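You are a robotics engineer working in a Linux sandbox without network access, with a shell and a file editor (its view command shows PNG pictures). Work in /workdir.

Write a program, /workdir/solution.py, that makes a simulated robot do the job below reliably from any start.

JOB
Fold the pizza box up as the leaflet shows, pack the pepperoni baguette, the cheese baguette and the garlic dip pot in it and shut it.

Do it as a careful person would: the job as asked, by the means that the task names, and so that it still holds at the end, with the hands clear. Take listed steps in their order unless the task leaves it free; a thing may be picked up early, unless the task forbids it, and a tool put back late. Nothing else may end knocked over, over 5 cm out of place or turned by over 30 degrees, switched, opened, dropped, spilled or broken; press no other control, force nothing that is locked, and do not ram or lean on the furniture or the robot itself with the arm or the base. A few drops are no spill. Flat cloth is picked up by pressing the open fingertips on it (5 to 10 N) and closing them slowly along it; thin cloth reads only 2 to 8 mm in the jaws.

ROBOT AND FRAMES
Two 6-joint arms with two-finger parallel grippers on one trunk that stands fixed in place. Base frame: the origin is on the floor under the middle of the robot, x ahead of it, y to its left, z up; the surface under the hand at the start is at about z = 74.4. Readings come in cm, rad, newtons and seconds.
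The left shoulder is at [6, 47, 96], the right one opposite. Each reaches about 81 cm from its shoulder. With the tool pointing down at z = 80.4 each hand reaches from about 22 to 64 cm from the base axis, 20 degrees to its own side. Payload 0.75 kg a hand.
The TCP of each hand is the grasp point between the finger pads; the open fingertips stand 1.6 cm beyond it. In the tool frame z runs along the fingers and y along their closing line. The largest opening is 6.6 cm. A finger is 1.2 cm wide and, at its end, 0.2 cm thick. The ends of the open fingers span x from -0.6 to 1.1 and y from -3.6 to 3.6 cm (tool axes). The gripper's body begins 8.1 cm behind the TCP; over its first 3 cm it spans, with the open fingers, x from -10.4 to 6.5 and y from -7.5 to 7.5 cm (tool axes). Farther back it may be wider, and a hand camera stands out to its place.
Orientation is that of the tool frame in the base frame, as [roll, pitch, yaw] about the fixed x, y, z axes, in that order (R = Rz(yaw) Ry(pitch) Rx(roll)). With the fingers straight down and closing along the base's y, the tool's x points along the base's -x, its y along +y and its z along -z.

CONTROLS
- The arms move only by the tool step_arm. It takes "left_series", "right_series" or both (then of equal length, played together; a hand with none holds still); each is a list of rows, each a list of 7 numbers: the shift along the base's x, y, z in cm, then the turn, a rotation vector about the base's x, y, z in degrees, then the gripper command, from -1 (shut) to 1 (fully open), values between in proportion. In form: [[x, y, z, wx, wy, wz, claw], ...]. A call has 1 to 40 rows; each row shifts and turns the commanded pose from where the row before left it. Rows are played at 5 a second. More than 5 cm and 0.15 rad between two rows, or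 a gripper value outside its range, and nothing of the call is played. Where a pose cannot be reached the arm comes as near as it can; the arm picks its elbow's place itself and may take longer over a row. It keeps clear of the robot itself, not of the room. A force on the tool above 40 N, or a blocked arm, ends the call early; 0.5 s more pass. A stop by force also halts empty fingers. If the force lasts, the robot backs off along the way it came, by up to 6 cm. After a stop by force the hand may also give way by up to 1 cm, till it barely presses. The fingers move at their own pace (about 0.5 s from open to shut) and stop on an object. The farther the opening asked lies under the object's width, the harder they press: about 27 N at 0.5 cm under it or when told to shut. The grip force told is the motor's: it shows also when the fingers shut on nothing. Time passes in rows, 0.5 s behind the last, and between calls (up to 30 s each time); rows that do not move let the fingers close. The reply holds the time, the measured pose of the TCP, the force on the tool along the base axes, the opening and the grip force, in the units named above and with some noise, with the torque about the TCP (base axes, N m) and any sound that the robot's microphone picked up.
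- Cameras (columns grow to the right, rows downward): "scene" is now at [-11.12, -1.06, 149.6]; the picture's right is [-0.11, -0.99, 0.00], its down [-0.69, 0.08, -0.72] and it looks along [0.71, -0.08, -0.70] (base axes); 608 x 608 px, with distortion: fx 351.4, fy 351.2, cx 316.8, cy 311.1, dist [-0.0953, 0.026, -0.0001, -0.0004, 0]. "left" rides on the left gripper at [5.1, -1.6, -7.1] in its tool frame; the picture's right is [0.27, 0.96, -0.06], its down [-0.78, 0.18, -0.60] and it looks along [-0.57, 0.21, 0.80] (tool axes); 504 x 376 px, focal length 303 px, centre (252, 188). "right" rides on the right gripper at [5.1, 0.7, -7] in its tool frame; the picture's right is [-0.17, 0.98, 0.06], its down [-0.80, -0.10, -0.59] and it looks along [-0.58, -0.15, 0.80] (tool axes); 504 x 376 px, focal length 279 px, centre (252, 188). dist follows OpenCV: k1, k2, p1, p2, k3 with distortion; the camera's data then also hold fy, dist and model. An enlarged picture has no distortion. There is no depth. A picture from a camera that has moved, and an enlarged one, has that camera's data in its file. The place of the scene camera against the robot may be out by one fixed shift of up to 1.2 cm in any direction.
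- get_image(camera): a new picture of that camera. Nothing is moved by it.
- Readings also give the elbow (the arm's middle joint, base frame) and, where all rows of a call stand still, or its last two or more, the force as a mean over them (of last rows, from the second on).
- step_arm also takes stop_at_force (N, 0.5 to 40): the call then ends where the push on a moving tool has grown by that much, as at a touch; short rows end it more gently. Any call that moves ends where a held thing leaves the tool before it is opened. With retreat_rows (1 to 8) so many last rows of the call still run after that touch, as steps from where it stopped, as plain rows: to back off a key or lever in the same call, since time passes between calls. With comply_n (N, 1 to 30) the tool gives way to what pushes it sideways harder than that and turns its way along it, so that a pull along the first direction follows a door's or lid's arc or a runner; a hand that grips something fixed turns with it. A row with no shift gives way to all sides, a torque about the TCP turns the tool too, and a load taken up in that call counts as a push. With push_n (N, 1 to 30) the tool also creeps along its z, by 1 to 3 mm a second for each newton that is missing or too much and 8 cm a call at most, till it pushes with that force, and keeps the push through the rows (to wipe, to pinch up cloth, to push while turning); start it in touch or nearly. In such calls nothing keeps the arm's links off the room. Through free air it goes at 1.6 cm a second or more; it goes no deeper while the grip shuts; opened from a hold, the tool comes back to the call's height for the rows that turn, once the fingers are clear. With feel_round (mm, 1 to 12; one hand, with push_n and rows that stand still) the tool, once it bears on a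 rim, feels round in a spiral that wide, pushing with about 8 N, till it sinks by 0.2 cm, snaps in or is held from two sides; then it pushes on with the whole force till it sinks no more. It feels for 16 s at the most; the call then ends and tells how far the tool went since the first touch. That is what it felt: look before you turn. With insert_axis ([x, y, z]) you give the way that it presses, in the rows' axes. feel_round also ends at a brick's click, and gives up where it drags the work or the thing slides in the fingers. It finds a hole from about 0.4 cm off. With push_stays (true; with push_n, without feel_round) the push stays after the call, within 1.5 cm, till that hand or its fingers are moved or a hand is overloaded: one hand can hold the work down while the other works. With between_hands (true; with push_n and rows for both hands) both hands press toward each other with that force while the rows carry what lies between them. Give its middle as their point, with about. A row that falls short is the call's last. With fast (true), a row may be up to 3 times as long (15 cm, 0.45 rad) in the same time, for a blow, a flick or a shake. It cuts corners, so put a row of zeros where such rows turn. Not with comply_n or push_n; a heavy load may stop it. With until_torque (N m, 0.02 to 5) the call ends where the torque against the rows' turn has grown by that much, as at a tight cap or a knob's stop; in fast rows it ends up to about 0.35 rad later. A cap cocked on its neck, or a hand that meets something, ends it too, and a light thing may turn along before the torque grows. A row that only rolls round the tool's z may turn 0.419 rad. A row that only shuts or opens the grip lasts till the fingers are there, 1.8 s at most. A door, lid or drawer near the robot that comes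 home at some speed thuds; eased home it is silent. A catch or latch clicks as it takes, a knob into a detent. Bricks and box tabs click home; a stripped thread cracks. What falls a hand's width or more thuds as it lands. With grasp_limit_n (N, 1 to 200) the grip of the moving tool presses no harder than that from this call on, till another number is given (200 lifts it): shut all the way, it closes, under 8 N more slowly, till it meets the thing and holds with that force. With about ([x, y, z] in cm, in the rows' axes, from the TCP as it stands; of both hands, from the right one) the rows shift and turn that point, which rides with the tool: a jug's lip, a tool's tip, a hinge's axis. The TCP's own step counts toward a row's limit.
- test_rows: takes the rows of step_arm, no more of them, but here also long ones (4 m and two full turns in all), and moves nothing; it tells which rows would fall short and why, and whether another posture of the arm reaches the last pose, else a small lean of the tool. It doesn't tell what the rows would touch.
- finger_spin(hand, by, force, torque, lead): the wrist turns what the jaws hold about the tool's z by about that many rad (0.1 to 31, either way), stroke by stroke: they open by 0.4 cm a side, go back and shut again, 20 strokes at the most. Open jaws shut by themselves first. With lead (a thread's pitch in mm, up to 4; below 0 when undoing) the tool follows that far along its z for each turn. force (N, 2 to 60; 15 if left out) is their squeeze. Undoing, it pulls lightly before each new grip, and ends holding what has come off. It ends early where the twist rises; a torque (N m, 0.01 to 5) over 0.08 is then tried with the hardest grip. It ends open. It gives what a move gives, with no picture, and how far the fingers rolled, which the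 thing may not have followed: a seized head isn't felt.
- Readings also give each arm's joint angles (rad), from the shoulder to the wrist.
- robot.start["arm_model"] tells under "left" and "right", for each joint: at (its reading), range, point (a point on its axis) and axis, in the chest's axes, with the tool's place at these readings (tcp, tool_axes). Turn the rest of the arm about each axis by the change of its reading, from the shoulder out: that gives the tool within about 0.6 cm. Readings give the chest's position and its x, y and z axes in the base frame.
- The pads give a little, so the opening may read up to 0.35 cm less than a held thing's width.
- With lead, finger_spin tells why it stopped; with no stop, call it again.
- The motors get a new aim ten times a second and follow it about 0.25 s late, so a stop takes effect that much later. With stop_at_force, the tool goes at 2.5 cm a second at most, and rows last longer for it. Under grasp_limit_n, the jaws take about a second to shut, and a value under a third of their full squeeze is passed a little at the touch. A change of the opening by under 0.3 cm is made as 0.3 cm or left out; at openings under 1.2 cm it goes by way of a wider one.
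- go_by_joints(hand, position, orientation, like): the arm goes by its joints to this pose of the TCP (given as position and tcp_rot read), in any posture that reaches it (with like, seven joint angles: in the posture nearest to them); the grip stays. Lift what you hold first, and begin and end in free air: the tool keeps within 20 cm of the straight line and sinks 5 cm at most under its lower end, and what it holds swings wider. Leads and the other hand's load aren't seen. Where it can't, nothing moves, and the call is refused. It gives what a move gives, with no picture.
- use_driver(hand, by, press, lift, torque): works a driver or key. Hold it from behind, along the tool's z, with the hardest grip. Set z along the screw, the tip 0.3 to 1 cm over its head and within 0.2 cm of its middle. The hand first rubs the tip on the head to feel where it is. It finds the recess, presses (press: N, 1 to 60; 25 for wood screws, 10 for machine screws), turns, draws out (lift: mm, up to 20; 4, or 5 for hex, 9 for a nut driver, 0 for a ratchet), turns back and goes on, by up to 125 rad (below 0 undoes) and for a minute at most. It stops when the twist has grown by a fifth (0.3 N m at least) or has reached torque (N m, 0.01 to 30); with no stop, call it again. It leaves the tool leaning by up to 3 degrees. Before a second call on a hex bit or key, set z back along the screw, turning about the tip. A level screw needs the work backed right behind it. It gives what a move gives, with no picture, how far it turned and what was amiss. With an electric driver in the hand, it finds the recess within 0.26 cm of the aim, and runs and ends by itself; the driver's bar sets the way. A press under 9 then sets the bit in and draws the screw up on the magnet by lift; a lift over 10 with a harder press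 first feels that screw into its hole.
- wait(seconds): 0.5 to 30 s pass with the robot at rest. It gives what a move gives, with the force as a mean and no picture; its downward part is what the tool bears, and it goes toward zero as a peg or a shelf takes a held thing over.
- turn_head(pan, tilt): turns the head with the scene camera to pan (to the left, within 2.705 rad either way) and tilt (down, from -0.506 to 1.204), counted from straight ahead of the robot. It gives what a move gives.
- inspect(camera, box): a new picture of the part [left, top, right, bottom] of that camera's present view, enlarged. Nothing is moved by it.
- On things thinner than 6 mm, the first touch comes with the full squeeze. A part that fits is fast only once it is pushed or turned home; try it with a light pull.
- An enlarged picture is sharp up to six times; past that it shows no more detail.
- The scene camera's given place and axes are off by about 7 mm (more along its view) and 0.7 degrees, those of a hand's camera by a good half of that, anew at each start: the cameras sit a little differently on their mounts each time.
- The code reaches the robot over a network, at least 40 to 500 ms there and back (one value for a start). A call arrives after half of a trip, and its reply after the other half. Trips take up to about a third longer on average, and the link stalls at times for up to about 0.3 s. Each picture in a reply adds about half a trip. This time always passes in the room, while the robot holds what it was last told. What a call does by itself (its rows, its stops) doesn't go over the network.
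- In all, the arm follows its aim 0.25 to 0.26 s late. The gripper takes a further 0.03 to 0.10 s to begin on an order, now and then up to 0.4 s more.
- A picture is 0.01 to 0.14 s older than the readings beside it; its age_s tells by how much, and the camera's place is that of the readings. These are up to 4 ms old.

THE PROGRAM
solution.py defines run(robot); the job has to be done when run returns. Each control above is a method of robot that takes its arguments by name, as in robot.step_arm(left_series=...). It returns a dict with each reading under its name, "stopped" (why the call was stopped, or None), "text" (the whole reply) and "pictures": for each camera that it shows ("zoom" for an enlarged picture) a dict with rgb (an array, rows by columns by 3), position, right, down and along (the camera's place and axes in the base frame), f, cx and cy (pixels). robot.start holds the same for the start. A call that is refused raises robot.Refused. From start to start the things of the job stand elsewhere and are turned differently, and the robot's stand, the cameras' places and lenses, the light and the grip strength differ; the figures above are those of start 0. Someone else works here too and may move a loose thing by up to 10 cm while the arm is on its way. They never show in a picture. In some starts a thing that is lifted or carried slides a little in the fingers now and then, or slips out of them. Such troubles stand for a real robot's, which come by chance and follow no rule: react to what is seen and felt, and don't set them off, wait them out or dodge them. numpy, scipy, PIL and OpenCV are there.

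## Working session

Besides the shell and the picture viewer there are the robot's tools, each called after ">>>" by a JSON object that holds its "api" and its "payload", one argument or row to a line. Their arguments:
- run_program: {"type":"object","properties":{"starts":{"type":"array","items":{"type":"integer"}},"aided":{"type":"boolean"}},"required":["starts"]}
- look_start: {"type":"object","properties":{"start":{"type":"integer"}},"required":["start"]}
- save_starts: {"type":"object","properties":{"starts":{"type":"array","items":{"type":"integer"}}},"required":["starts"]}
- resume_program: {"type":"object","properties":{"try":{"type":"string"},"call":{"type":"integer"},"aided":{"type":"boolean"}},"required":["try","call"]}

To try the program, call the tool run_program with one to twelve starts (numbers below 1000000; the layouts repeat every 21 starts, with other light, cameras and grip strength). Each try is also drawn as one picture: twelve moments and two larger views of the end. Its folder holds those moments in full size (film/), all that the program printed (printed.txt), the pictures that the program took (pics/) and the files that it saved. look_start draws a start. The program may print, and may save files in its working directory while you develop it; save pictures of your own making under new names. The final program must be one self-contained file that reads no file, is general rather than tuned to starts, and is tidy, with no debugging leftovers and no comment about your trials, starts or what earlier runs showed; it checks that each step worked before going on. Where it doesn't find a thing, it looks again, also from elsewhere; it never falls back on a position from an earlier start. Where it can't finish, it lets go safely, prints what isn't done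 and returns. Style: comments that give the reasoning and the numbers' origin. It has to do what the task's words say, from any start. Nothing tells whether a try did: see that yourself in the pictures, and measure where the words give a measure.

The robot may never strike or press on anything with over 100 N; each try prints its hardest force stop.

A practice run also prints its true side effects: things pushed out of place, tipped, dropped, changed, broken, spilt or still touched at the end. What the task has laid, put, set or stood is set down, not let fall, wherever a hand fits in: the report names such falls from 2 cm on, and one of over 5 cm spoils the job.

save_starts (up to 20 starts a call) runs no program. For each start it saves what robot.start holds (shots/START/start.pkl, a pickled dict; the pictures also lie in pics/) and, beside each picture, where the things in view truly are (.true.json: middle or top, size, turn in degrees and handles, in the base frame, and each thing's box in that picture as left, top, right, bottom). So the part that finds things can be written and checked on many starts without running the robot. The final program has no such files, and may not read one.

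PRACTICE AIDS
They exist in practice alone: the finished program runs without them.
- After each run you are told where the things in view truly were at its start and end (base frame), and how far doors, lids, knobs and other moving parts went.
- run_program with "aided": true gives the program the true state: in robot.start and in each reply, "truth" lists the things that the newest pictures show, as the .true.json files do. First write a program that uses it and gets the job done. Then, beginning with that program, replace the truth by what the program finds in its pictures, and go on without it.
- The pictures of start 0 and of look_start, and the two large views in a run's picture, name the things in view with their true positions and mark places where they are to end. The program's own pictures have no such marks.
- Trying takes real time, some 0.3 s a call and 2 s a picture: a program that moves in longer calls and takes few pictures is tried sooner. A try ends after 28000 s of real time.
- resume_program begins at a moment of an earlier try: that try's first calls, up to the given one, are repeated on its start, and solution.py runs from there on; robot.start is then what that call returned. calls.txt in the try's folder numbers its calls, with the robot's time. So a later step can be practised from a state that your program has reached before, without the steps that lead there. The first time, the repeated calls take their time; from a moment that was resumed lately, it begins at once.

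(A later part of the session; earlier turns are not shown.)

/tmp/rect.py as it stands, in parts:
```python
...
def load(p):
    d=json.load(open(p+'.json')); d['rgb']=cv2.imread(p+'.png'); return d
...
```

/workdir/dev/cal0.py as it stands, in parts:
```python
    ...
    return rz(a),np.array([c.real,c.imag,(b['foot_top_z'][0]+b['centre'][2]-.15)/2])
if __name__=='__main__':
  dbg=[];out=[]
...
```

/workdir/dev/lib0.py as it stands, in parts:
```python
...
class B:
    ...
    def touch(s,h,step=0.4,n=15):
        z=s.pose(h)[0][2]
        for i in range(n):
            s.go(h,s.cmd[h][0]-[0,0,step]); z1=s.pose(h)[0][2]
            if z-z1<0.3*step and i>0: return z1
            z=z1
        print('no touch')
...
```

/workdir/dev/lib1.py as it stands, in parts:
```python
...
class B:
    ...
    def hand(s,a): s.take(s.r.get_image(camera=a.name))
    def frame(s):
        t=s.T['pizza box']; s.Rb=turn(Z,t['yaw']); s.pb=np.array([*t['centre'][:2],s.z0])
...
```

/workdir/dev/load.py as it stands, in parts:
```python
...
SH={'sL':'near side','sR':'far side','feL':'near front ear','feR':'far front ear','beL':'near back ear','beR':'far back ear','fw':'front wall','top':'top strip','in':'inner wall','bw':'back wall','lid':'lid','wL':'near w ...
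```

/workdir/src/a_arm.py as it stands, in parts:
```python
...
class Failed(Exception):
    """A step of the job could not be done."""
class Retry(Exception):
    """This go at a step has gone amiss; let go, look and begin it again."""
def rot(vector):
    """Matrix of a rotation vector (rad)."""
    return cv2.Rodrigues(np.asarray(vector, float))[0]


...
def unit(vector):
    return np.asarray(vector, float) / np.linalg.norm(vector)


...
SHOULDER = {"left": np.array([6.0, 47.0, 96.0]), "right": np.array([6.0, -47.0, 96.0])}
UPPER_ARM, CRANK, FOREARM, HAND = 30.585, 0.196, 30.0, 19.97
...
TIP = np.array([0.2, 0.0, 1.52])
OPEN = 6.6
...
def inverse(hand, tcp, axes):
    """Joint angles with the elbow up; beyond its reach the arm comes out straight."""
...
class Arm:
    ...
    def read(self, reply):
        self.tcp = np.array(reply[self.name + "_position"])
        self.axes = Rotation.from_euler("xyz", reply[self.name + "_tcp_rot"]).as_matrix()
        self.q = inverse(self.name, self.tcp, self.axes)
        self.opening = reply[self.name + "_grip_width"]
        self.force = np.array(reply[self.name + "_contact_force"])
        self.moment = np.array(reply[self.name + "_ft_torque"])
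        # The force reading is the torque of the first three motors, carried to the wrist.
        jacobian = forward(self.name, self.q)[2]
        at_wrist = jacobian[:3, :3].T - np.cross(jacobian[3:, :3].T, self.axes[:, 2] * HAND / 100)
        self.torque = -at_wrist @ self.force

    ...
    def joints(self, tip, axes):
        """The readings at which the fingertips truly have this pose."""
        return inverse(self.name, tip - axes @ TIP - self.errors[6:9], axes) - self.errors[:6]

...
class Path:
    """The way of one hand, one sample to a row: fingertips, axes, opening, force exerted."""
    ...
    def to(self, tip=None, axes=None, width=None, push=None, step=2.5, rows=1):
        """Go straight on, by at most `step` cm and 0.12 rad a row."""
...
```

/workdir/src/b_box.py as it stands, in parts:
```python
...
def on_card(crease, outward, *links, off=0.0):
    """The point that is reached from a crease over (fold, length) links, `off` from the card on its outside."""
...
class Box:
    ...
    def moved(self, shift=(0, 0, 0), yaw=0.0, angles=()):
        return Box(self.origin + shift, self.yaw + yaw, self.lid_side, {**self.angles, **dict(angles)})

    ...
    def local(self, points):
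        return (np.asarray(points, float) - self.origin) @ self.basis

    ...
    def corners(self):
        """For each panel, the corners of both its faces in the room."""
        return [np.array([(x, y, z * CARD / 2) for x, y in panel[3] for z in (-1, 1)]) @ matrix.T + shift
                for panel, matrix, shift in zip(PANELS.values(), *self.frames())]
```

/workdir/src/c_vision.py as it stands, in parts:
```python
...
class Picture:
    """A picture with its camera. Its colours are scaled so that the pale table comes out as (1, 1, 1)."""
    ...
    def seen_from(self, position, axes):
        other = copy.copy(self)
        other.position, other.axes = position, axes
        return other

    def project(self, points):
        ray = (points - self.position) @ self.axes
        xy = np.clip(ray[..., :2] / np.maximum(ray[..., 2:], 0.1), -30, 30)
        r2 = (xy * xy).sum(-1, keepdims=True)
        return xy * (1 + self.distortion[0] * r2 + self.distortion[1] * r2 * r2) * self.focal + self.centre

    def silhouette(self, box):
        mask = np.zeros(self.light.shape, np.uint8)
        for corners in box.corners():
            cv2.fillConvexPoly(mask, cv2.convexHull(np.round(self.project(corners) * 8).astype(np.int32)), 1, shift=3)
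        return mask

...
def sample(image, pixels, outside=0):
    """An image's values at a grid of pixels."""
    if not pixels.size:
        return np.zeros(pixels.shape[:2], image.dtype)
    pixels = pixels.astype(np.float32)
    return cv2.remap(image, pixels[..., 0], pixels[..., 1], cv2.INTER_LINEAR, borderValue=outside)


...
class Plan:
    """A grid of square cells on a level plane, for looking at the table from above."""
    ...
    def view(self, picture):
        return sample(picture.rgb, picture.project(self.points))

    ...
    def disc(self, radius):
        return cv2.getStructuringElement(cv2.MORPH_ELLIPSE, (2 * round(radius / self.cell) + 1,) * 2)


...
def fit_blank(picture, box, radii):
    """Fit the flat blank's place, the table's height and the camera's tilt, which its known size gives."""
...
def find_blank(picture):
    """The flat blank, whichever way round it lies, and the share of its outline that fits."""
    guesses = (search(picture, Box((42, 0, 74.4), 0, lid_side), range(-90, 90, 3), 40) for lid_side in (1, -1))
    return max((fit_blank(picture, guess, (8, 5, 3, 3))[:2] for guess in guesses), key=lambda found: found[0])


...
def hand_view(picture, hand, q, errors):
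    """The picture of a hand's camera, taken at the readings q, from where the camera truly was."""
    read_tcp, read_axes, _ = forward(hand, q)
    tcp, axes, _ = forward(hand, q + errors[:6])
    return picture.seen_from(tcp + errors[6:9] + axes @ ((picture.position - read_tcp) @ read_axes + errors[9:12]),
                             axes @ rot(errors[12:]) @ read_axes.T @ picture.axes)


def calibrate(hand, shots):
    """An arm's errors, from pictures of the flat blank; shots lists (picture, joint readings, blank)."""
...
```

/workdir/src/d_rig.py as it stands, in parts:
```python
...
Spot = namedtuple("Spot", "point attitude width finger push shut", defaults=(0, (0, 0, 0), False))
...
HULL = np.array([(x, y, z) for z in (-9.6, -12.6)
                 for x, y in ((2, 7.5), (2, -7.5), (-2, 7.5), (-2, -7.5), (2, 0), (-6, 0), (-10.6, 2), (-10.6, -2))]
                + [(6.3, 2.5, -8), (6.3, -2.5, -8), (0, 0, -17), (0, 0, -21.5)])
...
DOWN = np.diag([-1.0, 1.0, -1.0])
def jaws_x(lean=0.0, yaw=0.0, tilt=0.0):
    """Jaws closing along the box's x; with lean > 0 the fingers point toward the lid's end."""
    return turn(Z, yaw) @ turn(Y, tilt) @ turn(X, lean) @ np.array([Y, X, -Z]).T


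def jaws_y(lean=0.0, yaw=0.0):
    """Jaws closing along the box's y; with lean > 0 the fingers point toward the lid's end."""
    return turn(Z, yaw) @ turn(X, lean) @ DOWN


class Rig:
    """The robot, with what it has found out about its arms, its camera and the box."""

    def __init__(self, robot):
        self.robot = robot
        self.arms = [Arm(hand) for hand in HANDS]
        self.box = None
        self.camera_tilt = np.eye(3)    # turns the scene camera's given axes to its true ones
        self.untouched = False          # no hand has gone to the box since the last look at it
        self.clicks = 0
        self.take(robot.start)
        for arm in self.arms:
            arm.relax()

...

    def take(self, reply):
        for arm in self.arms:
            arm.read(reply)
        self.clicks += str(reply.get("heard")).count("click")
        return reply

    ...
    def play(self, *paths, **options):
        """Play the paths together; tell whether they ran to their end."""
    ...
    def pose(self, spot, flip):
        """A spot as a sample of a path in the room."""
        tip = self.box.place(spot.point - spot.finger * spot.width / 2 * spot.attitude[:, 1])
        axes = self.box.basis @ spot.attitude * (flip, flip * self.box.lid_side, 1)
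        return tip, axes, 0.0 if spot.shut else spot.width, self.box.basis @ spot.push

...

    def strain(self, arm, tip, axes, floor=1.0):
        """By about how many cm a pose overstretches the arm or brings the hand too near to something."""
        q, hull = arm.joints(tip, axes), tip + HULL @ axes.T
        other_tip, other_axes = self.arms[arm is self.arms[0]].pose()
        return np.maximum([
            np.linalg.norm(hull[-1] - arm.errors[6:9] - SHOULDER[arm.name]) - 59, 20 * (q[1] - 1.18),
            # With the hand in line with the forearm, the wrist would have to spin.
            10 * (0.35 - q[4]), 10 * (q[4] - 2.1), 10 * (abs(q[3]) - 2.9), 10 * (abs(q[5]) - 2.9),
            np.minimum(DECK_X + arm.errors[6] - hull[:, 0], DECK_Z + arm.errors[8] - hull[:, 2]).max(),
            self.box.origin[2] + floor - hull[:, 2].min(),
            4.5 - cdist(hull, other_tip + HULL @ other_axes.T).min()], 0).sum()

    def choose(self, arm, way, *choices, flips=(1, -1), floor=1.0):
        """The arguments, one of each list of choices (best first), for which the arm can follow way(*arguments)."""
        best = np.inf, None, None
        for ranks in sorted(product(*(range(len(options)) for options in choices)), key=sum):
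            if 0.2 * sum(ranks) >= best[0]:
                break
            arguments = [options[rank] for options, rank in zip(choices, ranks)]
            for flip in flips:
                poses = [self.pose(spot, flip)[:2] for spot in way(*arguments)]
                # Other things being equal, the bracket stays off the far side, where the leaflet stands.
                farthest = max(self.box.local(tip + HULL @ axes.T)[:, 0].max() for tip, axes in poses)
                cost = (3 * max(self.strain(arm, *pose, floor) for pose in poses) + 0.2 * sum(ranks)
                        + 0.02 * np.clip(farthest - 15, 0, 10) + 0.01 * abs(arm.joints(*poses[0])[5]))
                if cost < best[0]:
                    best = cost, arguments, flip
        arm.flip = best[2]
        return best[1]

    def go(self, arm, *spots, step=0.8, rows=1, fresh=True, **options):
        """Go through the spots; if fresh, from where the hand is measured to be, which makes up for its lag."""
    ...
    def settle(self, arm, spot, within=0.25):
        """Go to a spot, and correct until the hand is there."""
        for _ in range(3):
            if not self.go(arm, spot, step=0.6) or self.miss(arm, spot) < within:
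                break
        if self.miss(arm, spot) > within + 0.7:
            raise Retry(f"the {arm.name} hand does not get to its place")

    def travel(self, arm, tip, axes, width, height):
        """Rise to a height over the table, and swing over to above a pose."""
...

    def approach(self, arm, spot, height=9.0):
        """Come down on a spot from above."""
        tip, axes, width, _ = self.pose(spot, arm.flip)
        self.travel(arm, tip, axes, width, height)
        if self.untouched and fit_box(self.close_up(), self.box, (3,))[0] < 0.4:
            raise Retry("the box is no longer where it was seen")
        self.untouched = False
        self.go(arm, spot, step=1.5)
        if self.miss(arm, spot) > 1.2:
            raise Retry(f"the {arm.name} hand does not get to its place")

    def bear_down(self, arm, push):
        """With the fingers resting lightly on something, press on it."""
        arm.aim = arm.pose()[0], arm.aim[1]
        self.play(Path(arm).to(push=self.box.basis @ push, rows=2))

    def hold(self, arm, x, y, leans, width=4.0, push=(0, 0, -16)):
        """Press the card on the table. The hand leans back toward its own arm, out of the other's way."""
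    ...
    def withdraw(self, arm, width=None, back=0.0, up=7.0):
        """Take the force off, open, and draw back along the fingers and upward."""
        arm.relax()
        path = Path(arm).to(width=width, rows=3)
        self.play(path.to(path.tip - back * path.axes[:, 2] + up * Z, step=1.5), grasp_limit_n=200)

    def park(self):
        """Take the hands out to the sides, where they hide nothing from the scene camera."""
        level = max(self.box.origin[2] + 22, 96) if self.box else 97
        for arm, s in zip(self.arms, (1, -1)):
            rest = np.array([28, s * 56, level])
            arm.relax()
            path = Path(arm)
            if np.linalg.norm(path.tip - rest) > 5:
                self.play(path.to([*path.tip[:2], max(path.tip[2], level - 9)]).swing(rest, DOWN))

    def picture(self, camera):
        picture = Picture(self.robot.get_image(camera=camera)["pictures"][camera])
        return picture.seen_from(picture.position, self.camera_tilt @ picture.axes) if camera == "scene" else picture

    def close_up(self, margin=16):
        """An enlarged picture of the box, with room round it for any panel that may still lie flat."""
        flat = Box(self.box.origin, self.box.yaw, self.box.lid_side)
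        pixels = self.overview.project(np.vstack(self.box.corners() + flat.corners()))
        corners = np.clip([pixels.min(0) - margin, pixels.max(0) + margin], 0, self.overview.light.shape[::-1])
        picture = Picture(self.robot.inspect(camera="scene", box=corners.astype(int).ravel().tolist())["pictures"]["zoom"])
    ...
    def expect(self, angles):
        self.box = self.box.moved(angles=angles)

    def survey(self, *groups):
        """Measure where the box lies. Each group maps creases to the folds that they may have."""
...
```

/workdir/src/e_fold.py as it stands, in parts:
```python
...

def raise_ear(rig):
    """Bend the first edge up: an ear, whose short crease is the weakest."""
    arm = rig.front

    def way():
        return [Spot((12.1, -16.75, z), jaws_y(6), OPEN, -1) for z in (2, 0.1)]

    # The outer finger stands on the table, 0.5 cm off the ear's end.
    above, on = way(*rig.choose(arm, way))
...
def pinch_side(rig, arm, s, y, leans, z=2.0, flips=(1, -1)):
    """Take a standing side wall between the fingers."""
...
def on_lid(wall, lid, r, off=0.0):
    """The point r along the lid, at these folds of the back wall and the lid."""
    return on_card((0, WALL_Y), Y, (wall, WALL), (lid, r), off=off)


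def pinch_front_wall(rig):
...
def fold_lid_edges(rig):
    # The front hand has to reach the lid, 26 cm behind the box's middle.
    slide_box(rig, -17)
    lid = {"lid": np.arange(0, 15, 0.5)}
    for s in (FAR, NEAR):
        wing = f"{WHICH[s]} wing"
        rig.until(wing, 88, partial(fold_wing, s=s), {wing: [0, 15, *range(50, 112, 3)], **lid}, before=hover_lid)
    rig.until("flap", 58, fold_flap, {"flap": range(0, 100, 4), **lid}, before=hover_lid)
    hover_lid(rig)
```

View /tmp/m.png

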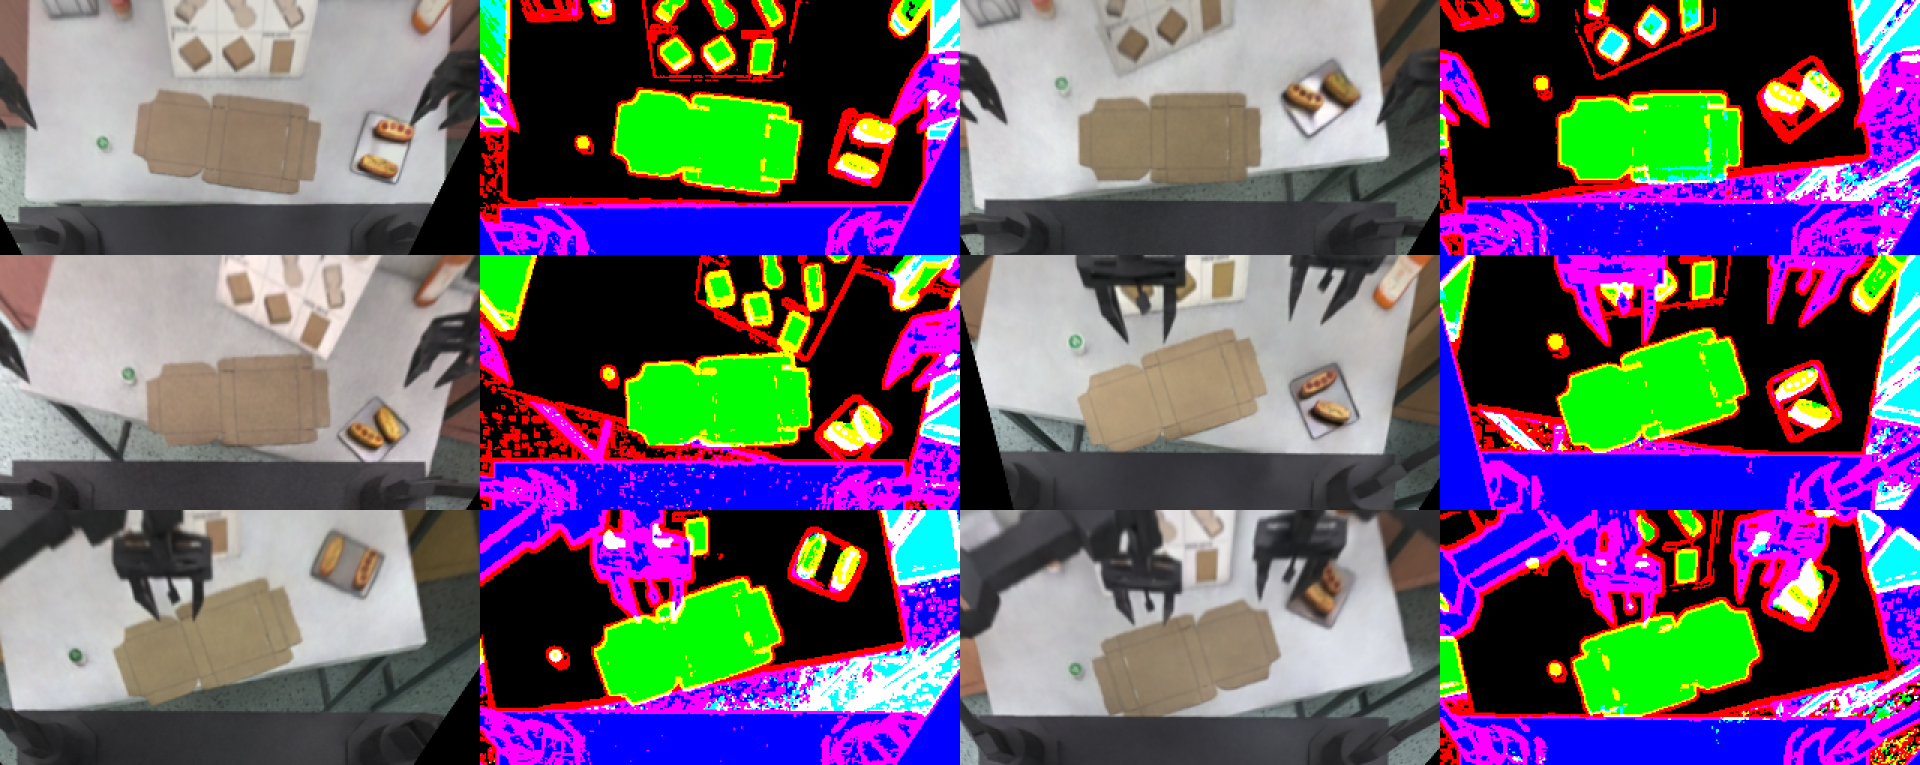

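```bash
cd /workdir && cat >> src/c_vision.py <<'E'


class Table:
    """How much room there is on the table round the box."""

    def __init__(self, picture, box):
        self.plan = plan = Plan(box.origin[2])
        rgb = plan.view(picture)
        light = rgb.mean(2)
        covered = cv2.dilate(sample(picture.silhouette(box), picture.project(plan.points)), plan.disc(1.5)) > 0
        # The table is pale, grey and smooth; the floor is speckled, and the white leaflet has an outline.
        bare = ((light > 0.55) & (np.ptp(rgb, axis=2) < 0.12 * light)
                & (cv2.morphologyEx(light, cv2.MORPH_GRADIENT, np.ones((3, 3))) < 0.1 * light))
        parts = cv2.connectedComponents(cv2.morphologyEx((bare | covered).astype(np.uint8), cv2.MORPH_OPEN, plan.disc(2.5)))[1]
        free = parts == np.median(parts[covered])
        top = np.zeros(light.shape, np.uint8)
        cv2.fillConvexPoly(top, cv2.convexHull(np.argwhere((free & ~covered).T)), 1)
        things = (cv2.erode(top, plan.disc(2)) > 0) & ~free
        self.room = cv2.distanceTransform((~things).astype(np.uint8), cv2.DIST_L2, 5) * plan.cell
        self.overhang = cv2.distanceTransform(1 - top, cv2.DIST_L2, 5) * plan.cell

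    def at(self, points):
        """For each point, how far it is from the nearest thing, and how far beyond the table's edge."""
        cells = self.plan.cells(points)[None]
        return sample(self.room, cells)[0], sample(self.overhang, cells, outside=20)[0]


PEPPERONI, CHEESE, POT = "pepperoni baguette", "cheese baguette", "garlic dip pot"
# The middle and the width of a thing, and its length's turn from the box's y, in the box frame.
Food = namedtuple("Food", "centre yaw width redness")


def find_food(picture, box, name):
    """All that has the colour and size of a baguette, or of the pot's green lid, within the arms' reach."""
    plan = Plan(box.origin[2] + (2.3 if name == POT else 1.6), (15, -75), (72, 65), 0.15)
    red, green, blue = plan.view(picture).transpose(2, 0, 1)
    light = (red + green + blue) / 3 + 0.05
    if name == POT:
        mask, lengths = green - np.maximum(red, blue) > 0.08 * light, (3, 7.5)
    else:
        mask, lengths = (red - blue > 0.55 * light) & (light > 0.25), (9, 17)
    # Filling the outline takes in toppings and print; wearing it down by 1 cm parts neighbours that touch.
    filled = np.zeros(mask.shape, np.uint8)
    closed = cv2.morphologyEx(mask.astype(np.uint8), cv2.MORPH_CLOSE, plan.disc(0.2))
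    cv2.drawContours(filled, cv2.findContours(closed, cv2.RETR_EXTERNAL, cv2.CHAIN_APPROX_NONE)[0], -1, 1, -1)
    count, cores = cv2.connectedComponents(cv2.erode(filled, plan.disc(1)))
    found = []
    for number in range(1, count):
        patch = cv2.dilate((cores == number).astype(np.uint8), plan.disc(1)) > 0
        points = box.local(plan.points[patch])[:, :2]
        spread, axes = np.linalg.eigh(np.cov(points.T))
        width, length = np.ptp(points @ axes, axis=0)
        if 3 < width < 7 and lengths[0] < length < lengths[1]:
            found.append(Food(points.mean(0), np.degrees(np.arctan2(*axes[::-1, 1])) % 180 - 90, width,
                              (red > 2 * green)[patch].mean()))
    return found
E
python3 - <<'E'
import re
s=open('/workdir/src/d_rig.py').read()
s=s.replace('''class Rig:
''','''def between(lower, upper, push=(0, 0, 0)):
    """The spot that has a fingertip at each of two points, the second nearer to the lid's end."""
    _, y, z = np.subtract(upper, lower)
    return Spot(np.asarray(lower, float), jaws_y(np.degrees(np.arctan2(z, y))), np.hypot(y, z), -1, push)


class Rig:
''')
s=s.replace('''        self.box = None
''','''        self.box = self.overview = None
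        self.engaged = []               # the hands at the box, in the order of their coming
''')
s=s.replace('''    def take(self, reply):
''','''    def fold(self, crease):
        return self.box.angles[crease]

    def take(self, reply):
''')
s=s.replace('''    def strain(self, arm, tip, axes, floor=1.0):
        """By about how many cm a pose overstretches the arm or brings the hand too near to something."""
        q, hull = arm.joints(tip, axes), tip + HULL @ axes.T
''','''    def strain(self, arm, tip, axes, floor=1.0, walls=None):
        """By about how many cm a pose overstretches the arm or brings the hand too near to something."""
        q, hull = arm.joints(tip, axes), tip + HULL @ axes.T
        ground = self.box.origin[2]
        if walls is not None:
            ground = np.where(cdist(hull[:, :2], walls[:, :2]) < 2.5, walls[:, 2], ground).max(1)
''')
s=s.replace("self.box.origin[2] + floor - hull[:, 2].min(),","(ground + floor - hull[:, 2]).max(),")
s=s.replace("flips=(1, -1), floor=1.0):","flips=(1, -1), walls=None):").replace("self.strain(arm, *pose, floor)","self.strain(arm, *pose, walls=walls)")
s=s.replace('''        self.untouched = False
        self.go(arm, spot, step=1.5)
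''','''        self.untouched = False
        self.engaged += [arm] * (arm not in self.engaged)
        self.go(arm, spot, step=1.5)
''').replace("spot, height=9.0):","spot, height=11.0):")
s=s.replace('''step=1.5), grasp_limit_n=200)
''','''step=1.5), grasp_limit_n=200)
        self.engaged = [other for other in self.engaged if other is not arm]
''')
s=s.replace('''        """Take the hands out to the sides, where they hide nothing from the scene camera."""
        level = max(self.box.origin[2] + 22, 96) if self.box else 97
''','''        """Let go, and take the hands out to the sides, where they hide nothing from the scene camera."""
        for arm in self.engaged[::-1]:
            self.withdraw(arm, width=min(arm.opening + 2, OPEN) if arm.width == 0 else None, back=1, up=6)
        level = np.vstack(self.box.corners())[:, 2].max() + 6 if self.box else 0
''').replace("rest = np.array([28, s * 56, level])","rest = np.array([28, s * 58, 99])").replace("max(path.tip[2], level - 9)]","max(path.tip[2], level, 87)]")
s=s.replace('''    def picture(self, camera):
        picture = Picture(self.robot.get_image(camera=camera)["pictures"][camera])
        return picture.seen_from(picture.position, self.camera_tilt @ picture.axes) if camera == "scene" else picture

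    def close_up(self, margin=16):
        """An enlarged picture of the box, with room round it for any panel that may still lie flat."""
        flat = Box(self.box.origin, self.box.yaw, self.box.lid_side)
        pixels = self.overview.project(np.vstack(self.box.corners() + flat.corners()))
''','''    def picture(self, camera):
        picture = Picture(self.robot.get_image(camera=camera)["pictures"][camera])
        return picture.seen_from(picture.position, self.camera_tilt @ picture.axes) if camera == "scene" else picture

    def close_up(self, margin=16):
        """An enlarged picture of the box, with room round it for any panel that may still lie flat."""
        flat = Box(self.box.origin, self.box.yaw, self.box.lid_side)
        pixels = self.overview.project(np.vstack(self.box.corners() + flat.corners()))
''')
s+='''
    def step_back(self, *groups):
        """Take the hands away and see what has come of their work."""
        self.park()
        self.survey(*(() if self.untouched else groups))

    def attempt(self, move, *groups):
        try:
            move(self)
        except Retry as trouble:
            print(f"Letting go and looking again: {trouble}.")
        self.step_back(*groups)

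    def until(self, crease, least, move, *groups, tries=4, before=None):
        """Repeat a move till the crease is seen to rest at `least` degrees or more."""
        for _ in range(tries):
            if self.fold(crease) >= least:
                return
            if before:
                before(self)
            self.attempt(move, *groups)
        if self.fold(crease) < least:
            raise Failed(f"the {crease} stays at {self.fold(crease):.0f} degrees")
'''
open('/workdir/src/d_rig.py','w').write(s)
E
cat > src/d_setup.py <<'E'


# ---------------------------------------------------------------- setting up

# A hand's camera from the fingertips, and its line of sight (tool axes), near enough for aiming it.
CAMERA, GAZE = np.array([4.9, 0, -8.6]), unit([-0.58, 0, 0.8])


def look_for_blank(rig):
    """Find the blank, and by it the table's height and the true tilt of the scene camera."""
    rig.park()
    for pan, tilt in ((0, 0.95), (0.3, 0.85), (-0.3, 0.85)):
        rig.take(rig.robot.turn_head(pan=pan, tilt=tilt))
        rig.overview = rig.picture("scene")
        fit, rig.box = find_blank(rig.overview)
        if fit > 0.5:
            fit, rig.box, camera_tilt = fit_blank(rig.close_up(), rig.box, (15, 8, 4, 3, 3))
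            if fit > 0.6:
                rig.camera_tilt = camera_tilt
                return
    raise Failed("the flat box is not to be seen")


def viewpoint(rig, arm, attitude, height):
    """The spot from which the hand's camera has most of the blank's outline in view, near edges counting more."""
    outline = rig.box.rim()[0][RIM_CUT]

    def worth(spot):
        tip, axes = rig.pose(spot, arm.flip)[:2]
        rays = (outline - tip) @ axes - CAMERA
        distances = np.linalg.norm(rays, axis=1)
        # The camera sees about 35 degrees to each side.
        return ((rays @ GAZE > 0.82 * distances) / distances).sum() - 10 * rig.strain(arm, tip, axes, floor=7)

    return max((Spot((x, y, height), attitude, OPEN) for x in range(-15, 7, 3) for y in range(-27, 46, 3)), key=worth)


def calibrate_arm(rig, arm, shots):
    """Measure where an arm truly is, in the attitudes that it will work in; the pictures add to `shots`."""
    own = 1 if arm is rig.front else -1
    for _ in range(3):
        box, new = rig.box, []
        for jaws, lean, arm.flip, height in (
                (jaws_y, 5, -1, 15), (jaws_y, 45, -1, 10), (jaws_x, 45, own, 14), (jaws_x, 15, own, 9),
                (jaws_y, 45, 1, 14), (jaws_y, 0, 1, 9), (jaws_x, 20, -own, 12)):
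            rig.travel(arm, *rig.pose(viewpoint(rig, arm, jaws(own * lean), height), arm.flip)[:3], height)
            rig.wait(0.5)
            new.append((rig.picture(arm.name), arm.q, box))
        rig.step_back()
        # The pictures are worthless if someone has moved the blank meanwhile.
        if abs(rig.box.rim()[0] - box.rim()[0]).max() < 0.8:
            shots += new
            arm.errors, fit = calibrate(arm.name, shots)
            if fit > 0.5:
                return
    raise Failed(f"the {arm.name} hand's camera does not make out the box")


def best_place(rig, boxes, y, lane=0.0):
    """Of some places for the box, one near (41, y), where both hands reach, with room for the fingers round it."""
    table = Table(rig.picture("scene"), rig.box)
    rim = rig.box.local(rig.box.rim()[0])
    # Only the near wing is never pressed on the table. `lane` is room beyond the lid for a leaning hand.
    pressed = RIM_PANEL != list(PANELS).index("near wing")

    def cost(box):
        room, overhang = table.at(box.place(rim))
        room = min(room.min(), table.at(box.place(rim + lane * Y))[0].min())
        off = ((box.origin[0] - 41) / 4, (box.origin[1] * box.lid_side - y) / 7, box.yaw / 13)
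        return np.sum(np.square(off)) + max(3.5 - room, 0) ** 2 + overhang[pressed].max() ** 2 + 0.3 * (box is not rig.box)

    return min([rig.box, *boxes], key=cost)


def drag_blank(rig, goal):
    """Press both hands on the flat blank and take it along by friction."""
    start = rig.box
    rig.hold(rig.front, 0, -9, (20, 30, 40), width=3)
    rig.hold(rig.rear, 0, 24, (20, 30, 40), width=3)
    held = [(Path(arm), rig.spot(arm)) for arm in rig.arms]
    for share in np.linspace(0, 1, 21)[1:]:
        rig.box = start.moved(share * (goal.origin - start.origin), share * (goal.yaw - start.yaw))
        for path, spot in held:
            tip, axes, width, push = rig.pose(spot, path.arm.flip)
            # The table's friction takes half of the pressing force.
            path.to(tip, axes, width, push - push[2] / 2 * unit(goal.place(spot.point) - start.place(spot.point)))
    rig.play(*(path for path, _ in held))


def set_up(rig):
    """Find the blank, measure the arms against it, and bring it to where both of them reach."""
    look_for_blank(rig)
    shots = {arm: [] for arm in rig.arms}
    for arm in rig.arms:
        calibrate_arm(rig, arm, shots[arm])
    found = rig.box
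    places = [Box((x, y * found.lid_side, found.origin[2]), yaw, found.lid_side)
              for x in range(35, 50) for y in range(-21, 4, 2) for yaw in range(-21, 22, 3)]
    for _ in range(3):
        goal = best_place(rig, places, -9)
        if goal is rig.box:
            break
        rig.attempt(partial(drag_blank, goal=goal))
    if abs(rig.box.rim()[0] - found.rim()[0]).max() > 5:
        for arm in rig.arms:
            calibrate_arm(rig, arm, shots[arm])


def slide_box(rig, y, lane=0.0):
    """Take the box by its finished front wall and slide it along its length, toward y as far as there is room."""
    def slide(rig):
        pinch_front_wall(rig)
        held, rig.box = rig.spot(rig.front), goal
        rig.go(rig.front, held)
        rig.withdraw(rig.front, width=3.5)

    for _ in range(3):
        goal = best_place(rig, [rig.box.moved(shift * rig.box.basis[:, 1]) for shift in range(-20, 21)], y, lane)
        if goal is rig.box:
            break
        rig.attempt(slide)
E
sed -i 's/slide_box(rig, -17)/slide_box(rig, -17, lane=5)/' src/e_fold.py
cat > src/f_pack.py <<'E'


# ------------------------------------------------------------------- packing

def look_for_food(rig, name):
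    """Find a thing with the scene camera. Of the two baguettes, the redder has the pepperoni."""
    for reach in (None, 45, 24):
        if reach:
            # A parked hand may be hiding it.
            for arm, s in zip(rig.arms, (1, -1)):
                rig.travel(arm, np.array([reach, s * 68, 108]), DOWN, None, 0)
        found = sorted(find_food(rig.picture("scene"), rig.box, name), key=lambda food: food.centre[0])
        if name == POT and found:
            return found[0]
        if len(found) >= 2:
            return (max if name == PEPPERONI else min)(found[:2], key=lambda food: food.redness)
    raise Failed(f"the {name} is not to be seen")


def put_in(rig, name, food, place, turned):
    """Pick a thing up with 4 N, well under the 7 that dent bread, and set it down at its place in the box."""
    arm = rig.front if food.centre[1] < place[1] else rig.rear
    own, walls = 1 if arm is rig.front else -1, rig.box.rim()[0]
    # The fingertips go to 0.45 cm over the thing's foot; the tray's floor is 0.4 cm high.
    height = 0.75 if name == POT else 0.85

    def way(lean, put_yaw, grip_yaw):
        return [Spot((*food.centre, height), jaws_x(own * lean, food.yaw * (name != POT) + grip_yaw), OPEN),
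                Spot((*place, 1.1 if name == POT else 0.8), jaws_x(own * lean, turned - own * put_yaw), food.width, shut=True)]

    yaws = ((0, 15, 30), (0, -30 * own, -60 * own, -90 * own)) if name == POT else ((0,), (0, 180))
    chosen = rig.choose(arm, way, (0, 10, 20, 30, 40), *yaws, walls=walls)
    # The hand's camera, from 26 cm, places the thing better, and tells if it has been moved meanwhile.
    tip, axes, *_ = rig.pose(way(*chosen)[0], arm.flip)
    offsets = [axes @ (CAMERA + 26 * GAZE) * share - 12 * Z * (1 - share) for share in (1, 0.75, 0.5)]
    rig.travel(arm, tip - min(offsets, key=lambda offset: rig.strain(arm, tip - offset, axes)), axes, OPEN, 10)
    seen = [other for other in find_food(hand_view(rig.picture(arm.name), arm.name, arm.q, arm.errors), rig.box, name)
            if np.linalg.norm(other.centre - food.centre) < 2.5]
    if not seen:
        raise Retry(f"the {name} is no longer where it was seen")
    food = seen[0]._replace(yaw=food.yaw + (seen[0].yaw - food.yaw + 90) % 180 - 90)
    grip, put = way(*chosen)
    rig.approach(arm, grip._replace(point=grip.point + 3 * Z), height=8)
    rig.settle(arm, grip._replace(point=grip.point + 2.2 * Z), 0.15)
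    rig.settle(arm, grip, 0.15)
    rig.play(Path(arm).to(width=0).to(rows=5), grasp_limit_n=4)
    # So gentle a grip shuts slowly.
    for _ in range(8):
        opening = arm.opening
        rig.wait(0.5)
        if abs(arm.opening - opening) < 0.04:
            break

    def still_held():
        if arm.opening < 2.5:
            raise Retry(f"the {name} is not in the fingers")

    still_held()
    # 6.8 cm take the thing's foot 1 cm over the walls.
    rig.go(arm, grip._replace(point=(*food.centre, 6.8), shut=True), step=1)
    still_held()
    rig.approach(arm, put._replace(point=(*place, 6.8)), height=6.8)
    still_held()
    rig.settle(arm, put, 0.15)
    rig.withdraw(arm, width=min(arm.opening + 1.2, OPEN), up=8)


def pack(rig):
    """The baguettes lie lengthwise, spread at one end to make room for the pot on the side that it comes from."""
    end = np.sign(look_for_food(rig, POT).centre[1])
    slide_box(rig, -4)
    for name, place, turned in ((PEPPERONI, (4.3, -1.6 * end), -8 * end), (CHEESE, (-4.3, -1.6 * end), 8 * end),
                                (POT, (0, 5.9 * end), 0)):
        for tries in range(7):
            food = look_for_food(rig, name)
            if np.linalg.norm(food.centre - place) < 1.8 and (name == POT or abs(food.yaw - turned) < 20):
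                break
            if tries == 6:
                raise Failed(f"the {name} is not in its place")
            rig.attempt(partial(put_in, name=name, food=food, place=place, turned=turned))


# ------------------------------------------------------------------ shutting

def raise_lid(rig):
    """While the front hand holds the box by its near side, the rear one swings the lid up and over."""
    arm, wall, lid = rig.rear, rig.fold("back wall"), rig.fold("lid")
    # With its camera uppermost the holding hand stays clear of the near wing.
    pinch_side(rig, rig.front, NEAR, -3, (45,), z=2.9, flips=(1,))
    rig.bear_down(rig.front, -8 * Z)

    def behind(wall, lid, r, lean, width):
        return Spot(on_lid(wall, lid, r, off=0.3), jaws_y(-lean), width, 1)

    swing = [behind(*row) for row in (
        (13, 10, 18.8, 55, OPEN), (25, 20, 18.3, 55, OPEN), (45, 30, 18.3, 65, OPEN), (65, 40, 18.3, 85, OPEN),
        (75, 32, 14, 85, 0), (90, 30, 13, 75, 0), (90, 40, 13, 65, 0)) if row[0] + row[1] > wall + lid]
    last = behind(90, 65, 12, 50, 0)
    if wall + lid < 20:
        first, under = (Spot((0, y, z), jaws_y(-50), OPEN, 1) for y, z in ((40, 1.5), (34.5, 0.65)))
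    else:
        under = behind(wall, lid, 16, np.interp(wall + lid, (45, 105, 155), (55, 85, 50)), OPEN * (wall + lid < 80))
        first = under._replace(point=on_lid(wall, lid, LID + 3, off=3))
    rig.choose(arm, lambda: [first, under, *swing, last])
    rig.approach(arm, first, height=max(first.point[2] + 3, 11))
    rig.settle(arm, under)
    rig.expect({"back wall": 60, "lid": 35})
    for spot in swing:
        rig.go(arm, spot, step=1.5)
    # Once the creases have eased, the packed box is heavy enough to stay without the holding hand.
    rig.wait(10)
    rig.withdraw(rig.front, width=2.5, back=12, up=0)
    rig.go(arm, last, step=0.5)


def tuck_lid_in(rig):
    """The front hand straddles the lid's ridge, bends the flap in behind the front wall and presses the lid home."""
    arm, backer, rest = rig.front, rig.rear, rig.fold("flap")

    def astride(lid, flap):
        lower = on_card((0, WALL_Y), Y, (90, WALL), (lid, LID), (flap, 2.6), off=0.2)
        # The flap's crease pushes back with 1 N for 8 degrees.
        return between(lower, on_lid(90, lid, 17.8, off=0.25), push=max(flap - rest, 0) / 8 * Y)

    def backing(lean, yaw):
        return [Spot((0, y, 3.8), jaws_x(-lean, yaw), 5) for y in (14, 11.3)]

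    first = astride(65, rest - 15)
    home = [between((0, y, 5.8), on_lid(90, lid, 17.5, off=0.25), push=-2 * Z)
            for lid, y in ((82, -9.7), (85, -10), (88, -10.3), (91, -10.4))]
    rig.choose(arm, lambda: [first, astride(74, 106), home[-1]])
    rig.approach(arm, first._replace(point=first.point + 3 * Z), height=16)
    rig.settle(arm, astride(67, rest - 15), 0.4)
    # The rear hand moves down to keep the back wall upright.
    rig.withdraw(backer, back=5, up=1)
    beside, against = backing(*rig.choose(backer, backing, (45, 50), (0,)))
    rig.approach(backer, beside, height=12)
    rig.settle(backer, against, 0.15)
    for folds in ((72, rest), (73, 90), (74, 106), (77, 106), (79.5, 104)):
        rig.go(arm, astride(*folds), step=0.5, rows=3)
    for spot in home:
        if not rig.go(arm, spot, step=0.5, rows=3):
            raise Retry("something keeps the lid from going down")
    rig.wait(30)
    rig.expect({"back wall": 88, "lid": 91, "flap": 89})
    rig.withdraw(arm, up=9)
    rig.withdraw(backer, back=5, up=3)


def shut(rig):
    def close(rig):
        raise_lid(rig)
        tuck_lid_in(rig)

    # A lid whose flap has not gone in springs back to 65 degrees or less.
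    rig.until("lid", 84, close, {"back wall": range(0, 91, 8), "lid": range(3, 92, 8)})


def run(robot):
    steps = [("setting up", set_up), ("folding the sides up", fold_sides), ("turning the ears in", fold_ears),
             ("rolling the front wall over", fold_front), ("folding the lid's wings and flap", fold_lid_edges),
             ("packing", pack), ("shutting the box", shut)]
    rig = Rig(robot)
    for number, (_, step) in enumerate(steps):
        try:
            step(rig)
        except (Failed, robot.Refused) as trouble:
            rig.park()
            print(f"Stopped: {trouble}. Not done: {', '.join(name for name, _ in steps[number:])}.")
            return
    print("The box is folded, packed and shut.")
E
cat > dev/fake.py <<'E'
# kinematic dry run: python3 dev/fake.py x y yaw [side]
exec(open('/workdir/dev/load.py').read())
import inspect as I
STIFFNESS=STIFFNESS*1e6
class Fake:
    Refused=KeyError
    def __init__(s):
        s.p={'left':[np.array([28.7,1,94.8]),DOWN.copy(),6.6],'right':[np.array([32.4,-38.5,98.8]),DOWN.copy(),6.6]}; s.start=s.reply(); s.n=0; s.rows=0; s.worst={}
    def reply(s):
        r={'stopped':None}
        for h,(p,A,w) in s.p.items(): r.update({h+'_position':p.tolist(),h+'_tcp_rot':Rotation.from_matrix(A).as_euler('xyz'),h+'_grip_width':w,h+'_contact_force':[0,0,0],h+'_ft_torque':[0,0,0]})
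        return r
    def wait(s,seconds): s.n+=1; return s.reply()
    def step_arm(s,**k):
        s.n+=1; f=sys._getframe(); names=[]
        while f: names.append((f.f_code.co_name,f.f_code.co_filename[-9:])); f=f.f_back
        nm=[n for n,fn in names if fn in('e_fold.py','f_pack.py','_setup.py')]; kind='T' if any(n in('travel','park') for n,_ in names) else ''
        for a in s.rig.arms:
            h=a.name
            for row in k.get(h+'_series',[]):
                assert np.linalg.norm(row[:3])<=5 and np.linalg.norm(row[3:6])<=8.6
                P=s.p[h]; q0=inverse(h,P[0],P[1]); P[0]=P[0]+row[:3]; P[1]=rot(np.radians(row[3:6]))@P[1]; P[2]=max((row[6]+1)*3.3,5 if nm and nm[0] in('raise_ear','put_in') else .2); s.rows+=1
                st=s.rig.strain(a,P[0]+P[1]@TIP,P[1]); q=inverse(h,P[0],P[1]); key=('/'.join(nm[:2]),kind+h[0])
                if abs(q-q0).max()>1: st+=100
                if st>s.worst.get(key,(.3,))[0]: s.worst[key]=(st,q,np.linalg.norm(P[0]-P[1][:,2]*HAND-SHOULDER[h]))
        return s.reply()
def dry(x,y,yaw,side=1,verbose=True):
    f=Fake(); rig=f.rig=Rig(f); rig.box=Box((x,y*side,74.4),yaw,side); rig.survey=lambda *g:None; rig.park()
    def do(m,**a):
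        m(rig); rig.expect({SH[k]:v for k,v in a.items()}); rig.park()
    do(crease_near_side,sL=20); do(partial(fold_side,s=-1),sL=84); do(flatten_ear); do(crease_far_side); do(partial(fold_side,s=1),sR=84)
    for e,s,n in ((-1,-1,'feL'),(-1,1,'feR'),(1,-1,'beL'),(1,1,'beR')): do(partial(fold_ear,s=s,end=e,name=SH[n]),**{n:92})
    do(crease_front_wall,fw=14); do(crease_top_strip,top=60); do(roll_front_over,**{'fw':90,'top':81,'in':98})
    def slide(t): rig.box=rig.box.moved(rig.box.basis[:,1]*(t-rig.box.origin[1]*side))
    slide(-17); do(crease_lid); do(partial(fold_wing,s=1),wR=95); do(partial(fold_wing,s=-1),wL=95); do(fold_flap,flap=72); slide(-4); do(pinch_front_wall)
    raise_lid(rig); do(tuck_lid_in)
    print((x,y,yaw,side),f.n,'calls',f.rows,'rows')
    for k,v in f.worst.items(): print('   ',*k,'%.1f'%v[0],*([v[1].round(1),'%.0f'%v[2]] if verbose else []))
if __name__=='__main__':
    a=list(map(float,sys.argv[1:])); dry(*a[:3],int(a[3]) if len(a)>3 else 1)
E
python3 dev/fake.py 41 -9 0; python3 dev/fake.py 41 -9 0 -1
```

```text
(41.0, -9.0, 0.0, 1) 371 calls 3377 rows
    raise_ear/crease_near_side r 6.7 [ 0.7  1.4  0.2 -0.5  1.9 -2.5] 61
    crease_near_side Tr 0.4 [ 0.6  1.   0.6 -0.3  1.8 -2.5] 59
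     Tl 0.9 [-0.8  1.1  0.5 -0.1  1.2  0.8] 60
    roll_front_over r 0.8 [0.7 0.6 1.6 0.  0.9 0.7] 46
    tuck_lid_in r 0.5 [0.7 0.5 1.4 0.1 1.1 0.7] 50
    tuck_lid_in l 0.4 [-0.8  0.7  1.4 -1.1  0.6  0.1] 49
(41.0, -9.0, 0.0, -1) 371 calls 3376 rows
    raise_ear/crease_near_side l 6.7 [-0.7  1.4  0.2  0.5  1.9  2.5] 61
    crease_near_side Tl 0.4 [-0.6  1.   0.6  0.3  1.8  2.5] 59
     Tr 0.9 [ 0.8  1.1  0.5  0.1  1.2 -0.8] 60
    roll_front_over l 0.8 [-0.7  0.6  1.6 -0.   0.9 -0.7] 46
    tuck_lid_in l 0.5 [-0.7  0.5  1.4 -0.1  1.1 -0.7] 50
    tuck_lid_in r 0.4 [ 0.8  0.7  1.4  1.1  0.6 -0.1] 49
```

```bash
cd /workdir && cat > /tmp/scan.py <<'E'
__name__='x'
exec(open('/workdir/dev/fake.py').read())
import io,contextlib
for x in (37,41,45):
  for y in (-17,-13,-9):
    for yaw in (-14,0,14):
        o=io.StringIO()
        try:
            with contextlib.redirect_stdout(o): dry(x,y,yaw,verbose=False)
        except Exception as e: print(x,y,yaw,'EXC',e); continue
        L=[l.split() for l in o.getvalue().split('\n')[1:-1]]
        print(x,y,yaw,' '.join(f"{l[0].replace('crease','c').replace('fold','f')[:22]}:{l[1]}{l[2]}" for l in L if len(l)==3 and float(l[2])>1))
E
python3 /tmp/scan.py
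```

```text
37 -17 -14 f_side:r5.0 tip_up/c_far_side:l2.3 f_ear:r2.7 tip_up/c_front_wall:l2.0 roll_front_over:r1.1 f_wing:l3.2 pinch_side/raise_lid:r1.7 raise_lid:r1.7
37 -17 0 c_near_side:l3.4 tip_up/c_near_side:l3.4 f_side:r3.6 pinch_side/c_far_side:l2.2 tip_up/c_far_side:l2.0 pinch_side/c_front_wal:l2.2 tip_up/c_front_wall:l2.2 f_wing:l4.1 pinch_side/raise_lid:r2.3 raise_lid:r2.2
37 -17 14 c_near_side:l3.9 tip_up/c_near_side:l3.9 pinch_side/c_far_side:l3.4 tip_up/c_far_side:l3.2 f_ear:l3.0 pinch_side/c_front_wal:l3.4 tip_up/c_front_wall:l3.2 roll_front_over:r1.6 c_lid:l1.2 tip_up/c_lid:l1.2 f_wing:Tl102.6 f_wing:l8.9 f_flap:l1.8 pinch_side/raise_lid:r2.3 raise_lid:r2.1 raise_lid:l4.5 tuck_lid_in:l1.3
37 -13 -14 tip_up/c_near_side:r1.5 f_side:r4.9 tip_up/c_far_side:l1.2 f_ear:r2.7 pinch_side/raise_lid:r2.3 raise_lid:r2.5
37 -13 0 c_near_side:l3.4 tip_up/c_near_side:l3.4 f_side:r3.6 pinch_side/c_far_side:l2.2 tip_up/c_far_side:l2.0 pinch_side/c_front_wal:l2.2 tip_up/c_front_wall:l2.1 f_wing:l4.1 pinch_side/raise_lid:r2.3 raise_lid:r2.2
37 -13 14 c_near_side:l3.9 tip_up/c_near_side:l3.9 pinch_side/c_far_side:l4.2 tip_up/c_far_side:l4.0 f_ear:l3.0 pinch_side/c_front_wal:l3.7 tip_up/c_front_wall:l3.4 roll_front_over:r1.6 c_lid:l1.1 tip_up/c_lid:l1.1 f_wing:Tl102.4 f_wing:l8.3 pinch_side/raise_lid:r1.3 raise_lid:r1.2 raise_lid:l3.5 tuck_lid_in:l1.1
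37 -9 -14 tip_up/c_near_side:r102.4 f_side:r4.4 f_ear:r2.7 pinch_side/raise_lid:Tr1.2 pinch_side/raise_lid:r3.3 raise_lid:r3.2
37 -9 0 c_near_side:l3.4 tip_up/c_near_side:l3.4 f_side:r3.5 pinch_side/c_far_side:l2.3 tip_up/c_far_side:l2.0 pinch_side/c_front_wal:l2.2 tip_up/c_front_wall:l2.1 f_wing:l4.1 pinch_side/raise_lid:r2.3 raise_lid:r2.2
37 -9 14 raise_ear/c_near_side:r2.0 c_near_side:l3.9 tip_up/c_near_side:l3.9 pinch_side/c_far_side:l5.1 tip_up/c_far_side:l4.8 f_ear:l3.0 pinch_side/c_front_wal:l4.6 tip_up/c_front_wall:l4.3 f_wing:Tl2.2 f_wing:l7.4 raise_lid:l2.5
41 -17 -14 EXC the left hand does not get to its place
41 -17 0 tip_up/c_far_side:l2.0 tip_up/c_front_wall:l2.7 roll_front_over:r1.1
41 -17 14 c_near_side:l1.2 tip_up/c_near_side:l1.2 pinch_side/c_far_side:l1.2 tip_up/c_front_wall:l3.4 f_wing:Tl1.8 f_wing:l6.1
41 -13 -14 EXC the left hand does not get to its place
41 -13 0 tip_up/c_front_wall:l1.9
41 -13 14 raise_ear/c_near_side:r3.2 c_near_side:l1.2 tip_up/c_near_side:l1.2 pinch_side/c_far_side:l1.2 tip_up/c_far_side:l1.1 tip_up/c_front_wall:l2.5 f_wing:Tl1.6 f_wing:l5.6
41 -9 -14 EXC the left hand does not get to its place
41 -9 0 raise_ear/c_near_side:r6.7
41 -9 14 raise_ear/c_near_side:r6.4 c_near_side:Tr3.3 c_near_side:l1.2 tip_up/c_near_side:l1.2 pinch_side/c_far_side:l2.0 tip_up/c_far_side:l1.8 pinch_side/c_front_wal:l1.4 tip_up/c_front_wall:l1.8 f_wing:Tl1.5 f_wing:l4.5
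45 -17 -14 EXC the left hand does not get to its place
45 -17 0 raise_ear/c_near_side:r2.3 tip_up/c_far_side:l2.5 f_ear:l4.6 tip_up/c_front_wall:l3.0 roll_front_over:r1.6
45 -17 14 raise_ear/c_near_side:r6.4 c_near_side:Tr1.7 tip_up/c_far_side:l1.8 tip_up/c_front_wall:l3.3 roll_front_over:r1.1 f_wing:Tl1.1 f_wing:l4.1
45 -13 -14 EXC the left hand does not get to its place
45 -13 0 raise_ear/c_near_side:r6.7 c_near_side:Tr1.5 tip_up/c_far_side:l2.1 tip_up/c_front_wall:l2.2
45 -13 14 raise_ear/c_near_side:r6.4 c_near_side:Tr3.3 tip_up/c_front_wall:l2.8 f_wing:l4.1
45 -9 -14 EXC the left hand does not get to its place
45 -9 0 raise_ear/c_near_side:r6.7 c_near_side:Tr3.7
45 -9 14 raise_ear/c_near_side:Tr2.4 raise_ear/c_near_side:r6.7 c_near_side:Tr3.7 c_near_side:r2.2 tip_up/c_near_side:r1.6 f_side:Tr1.2 f_side:r4.2 tip_up/c_front_wall:l2.1 f_wing:l3.2
```

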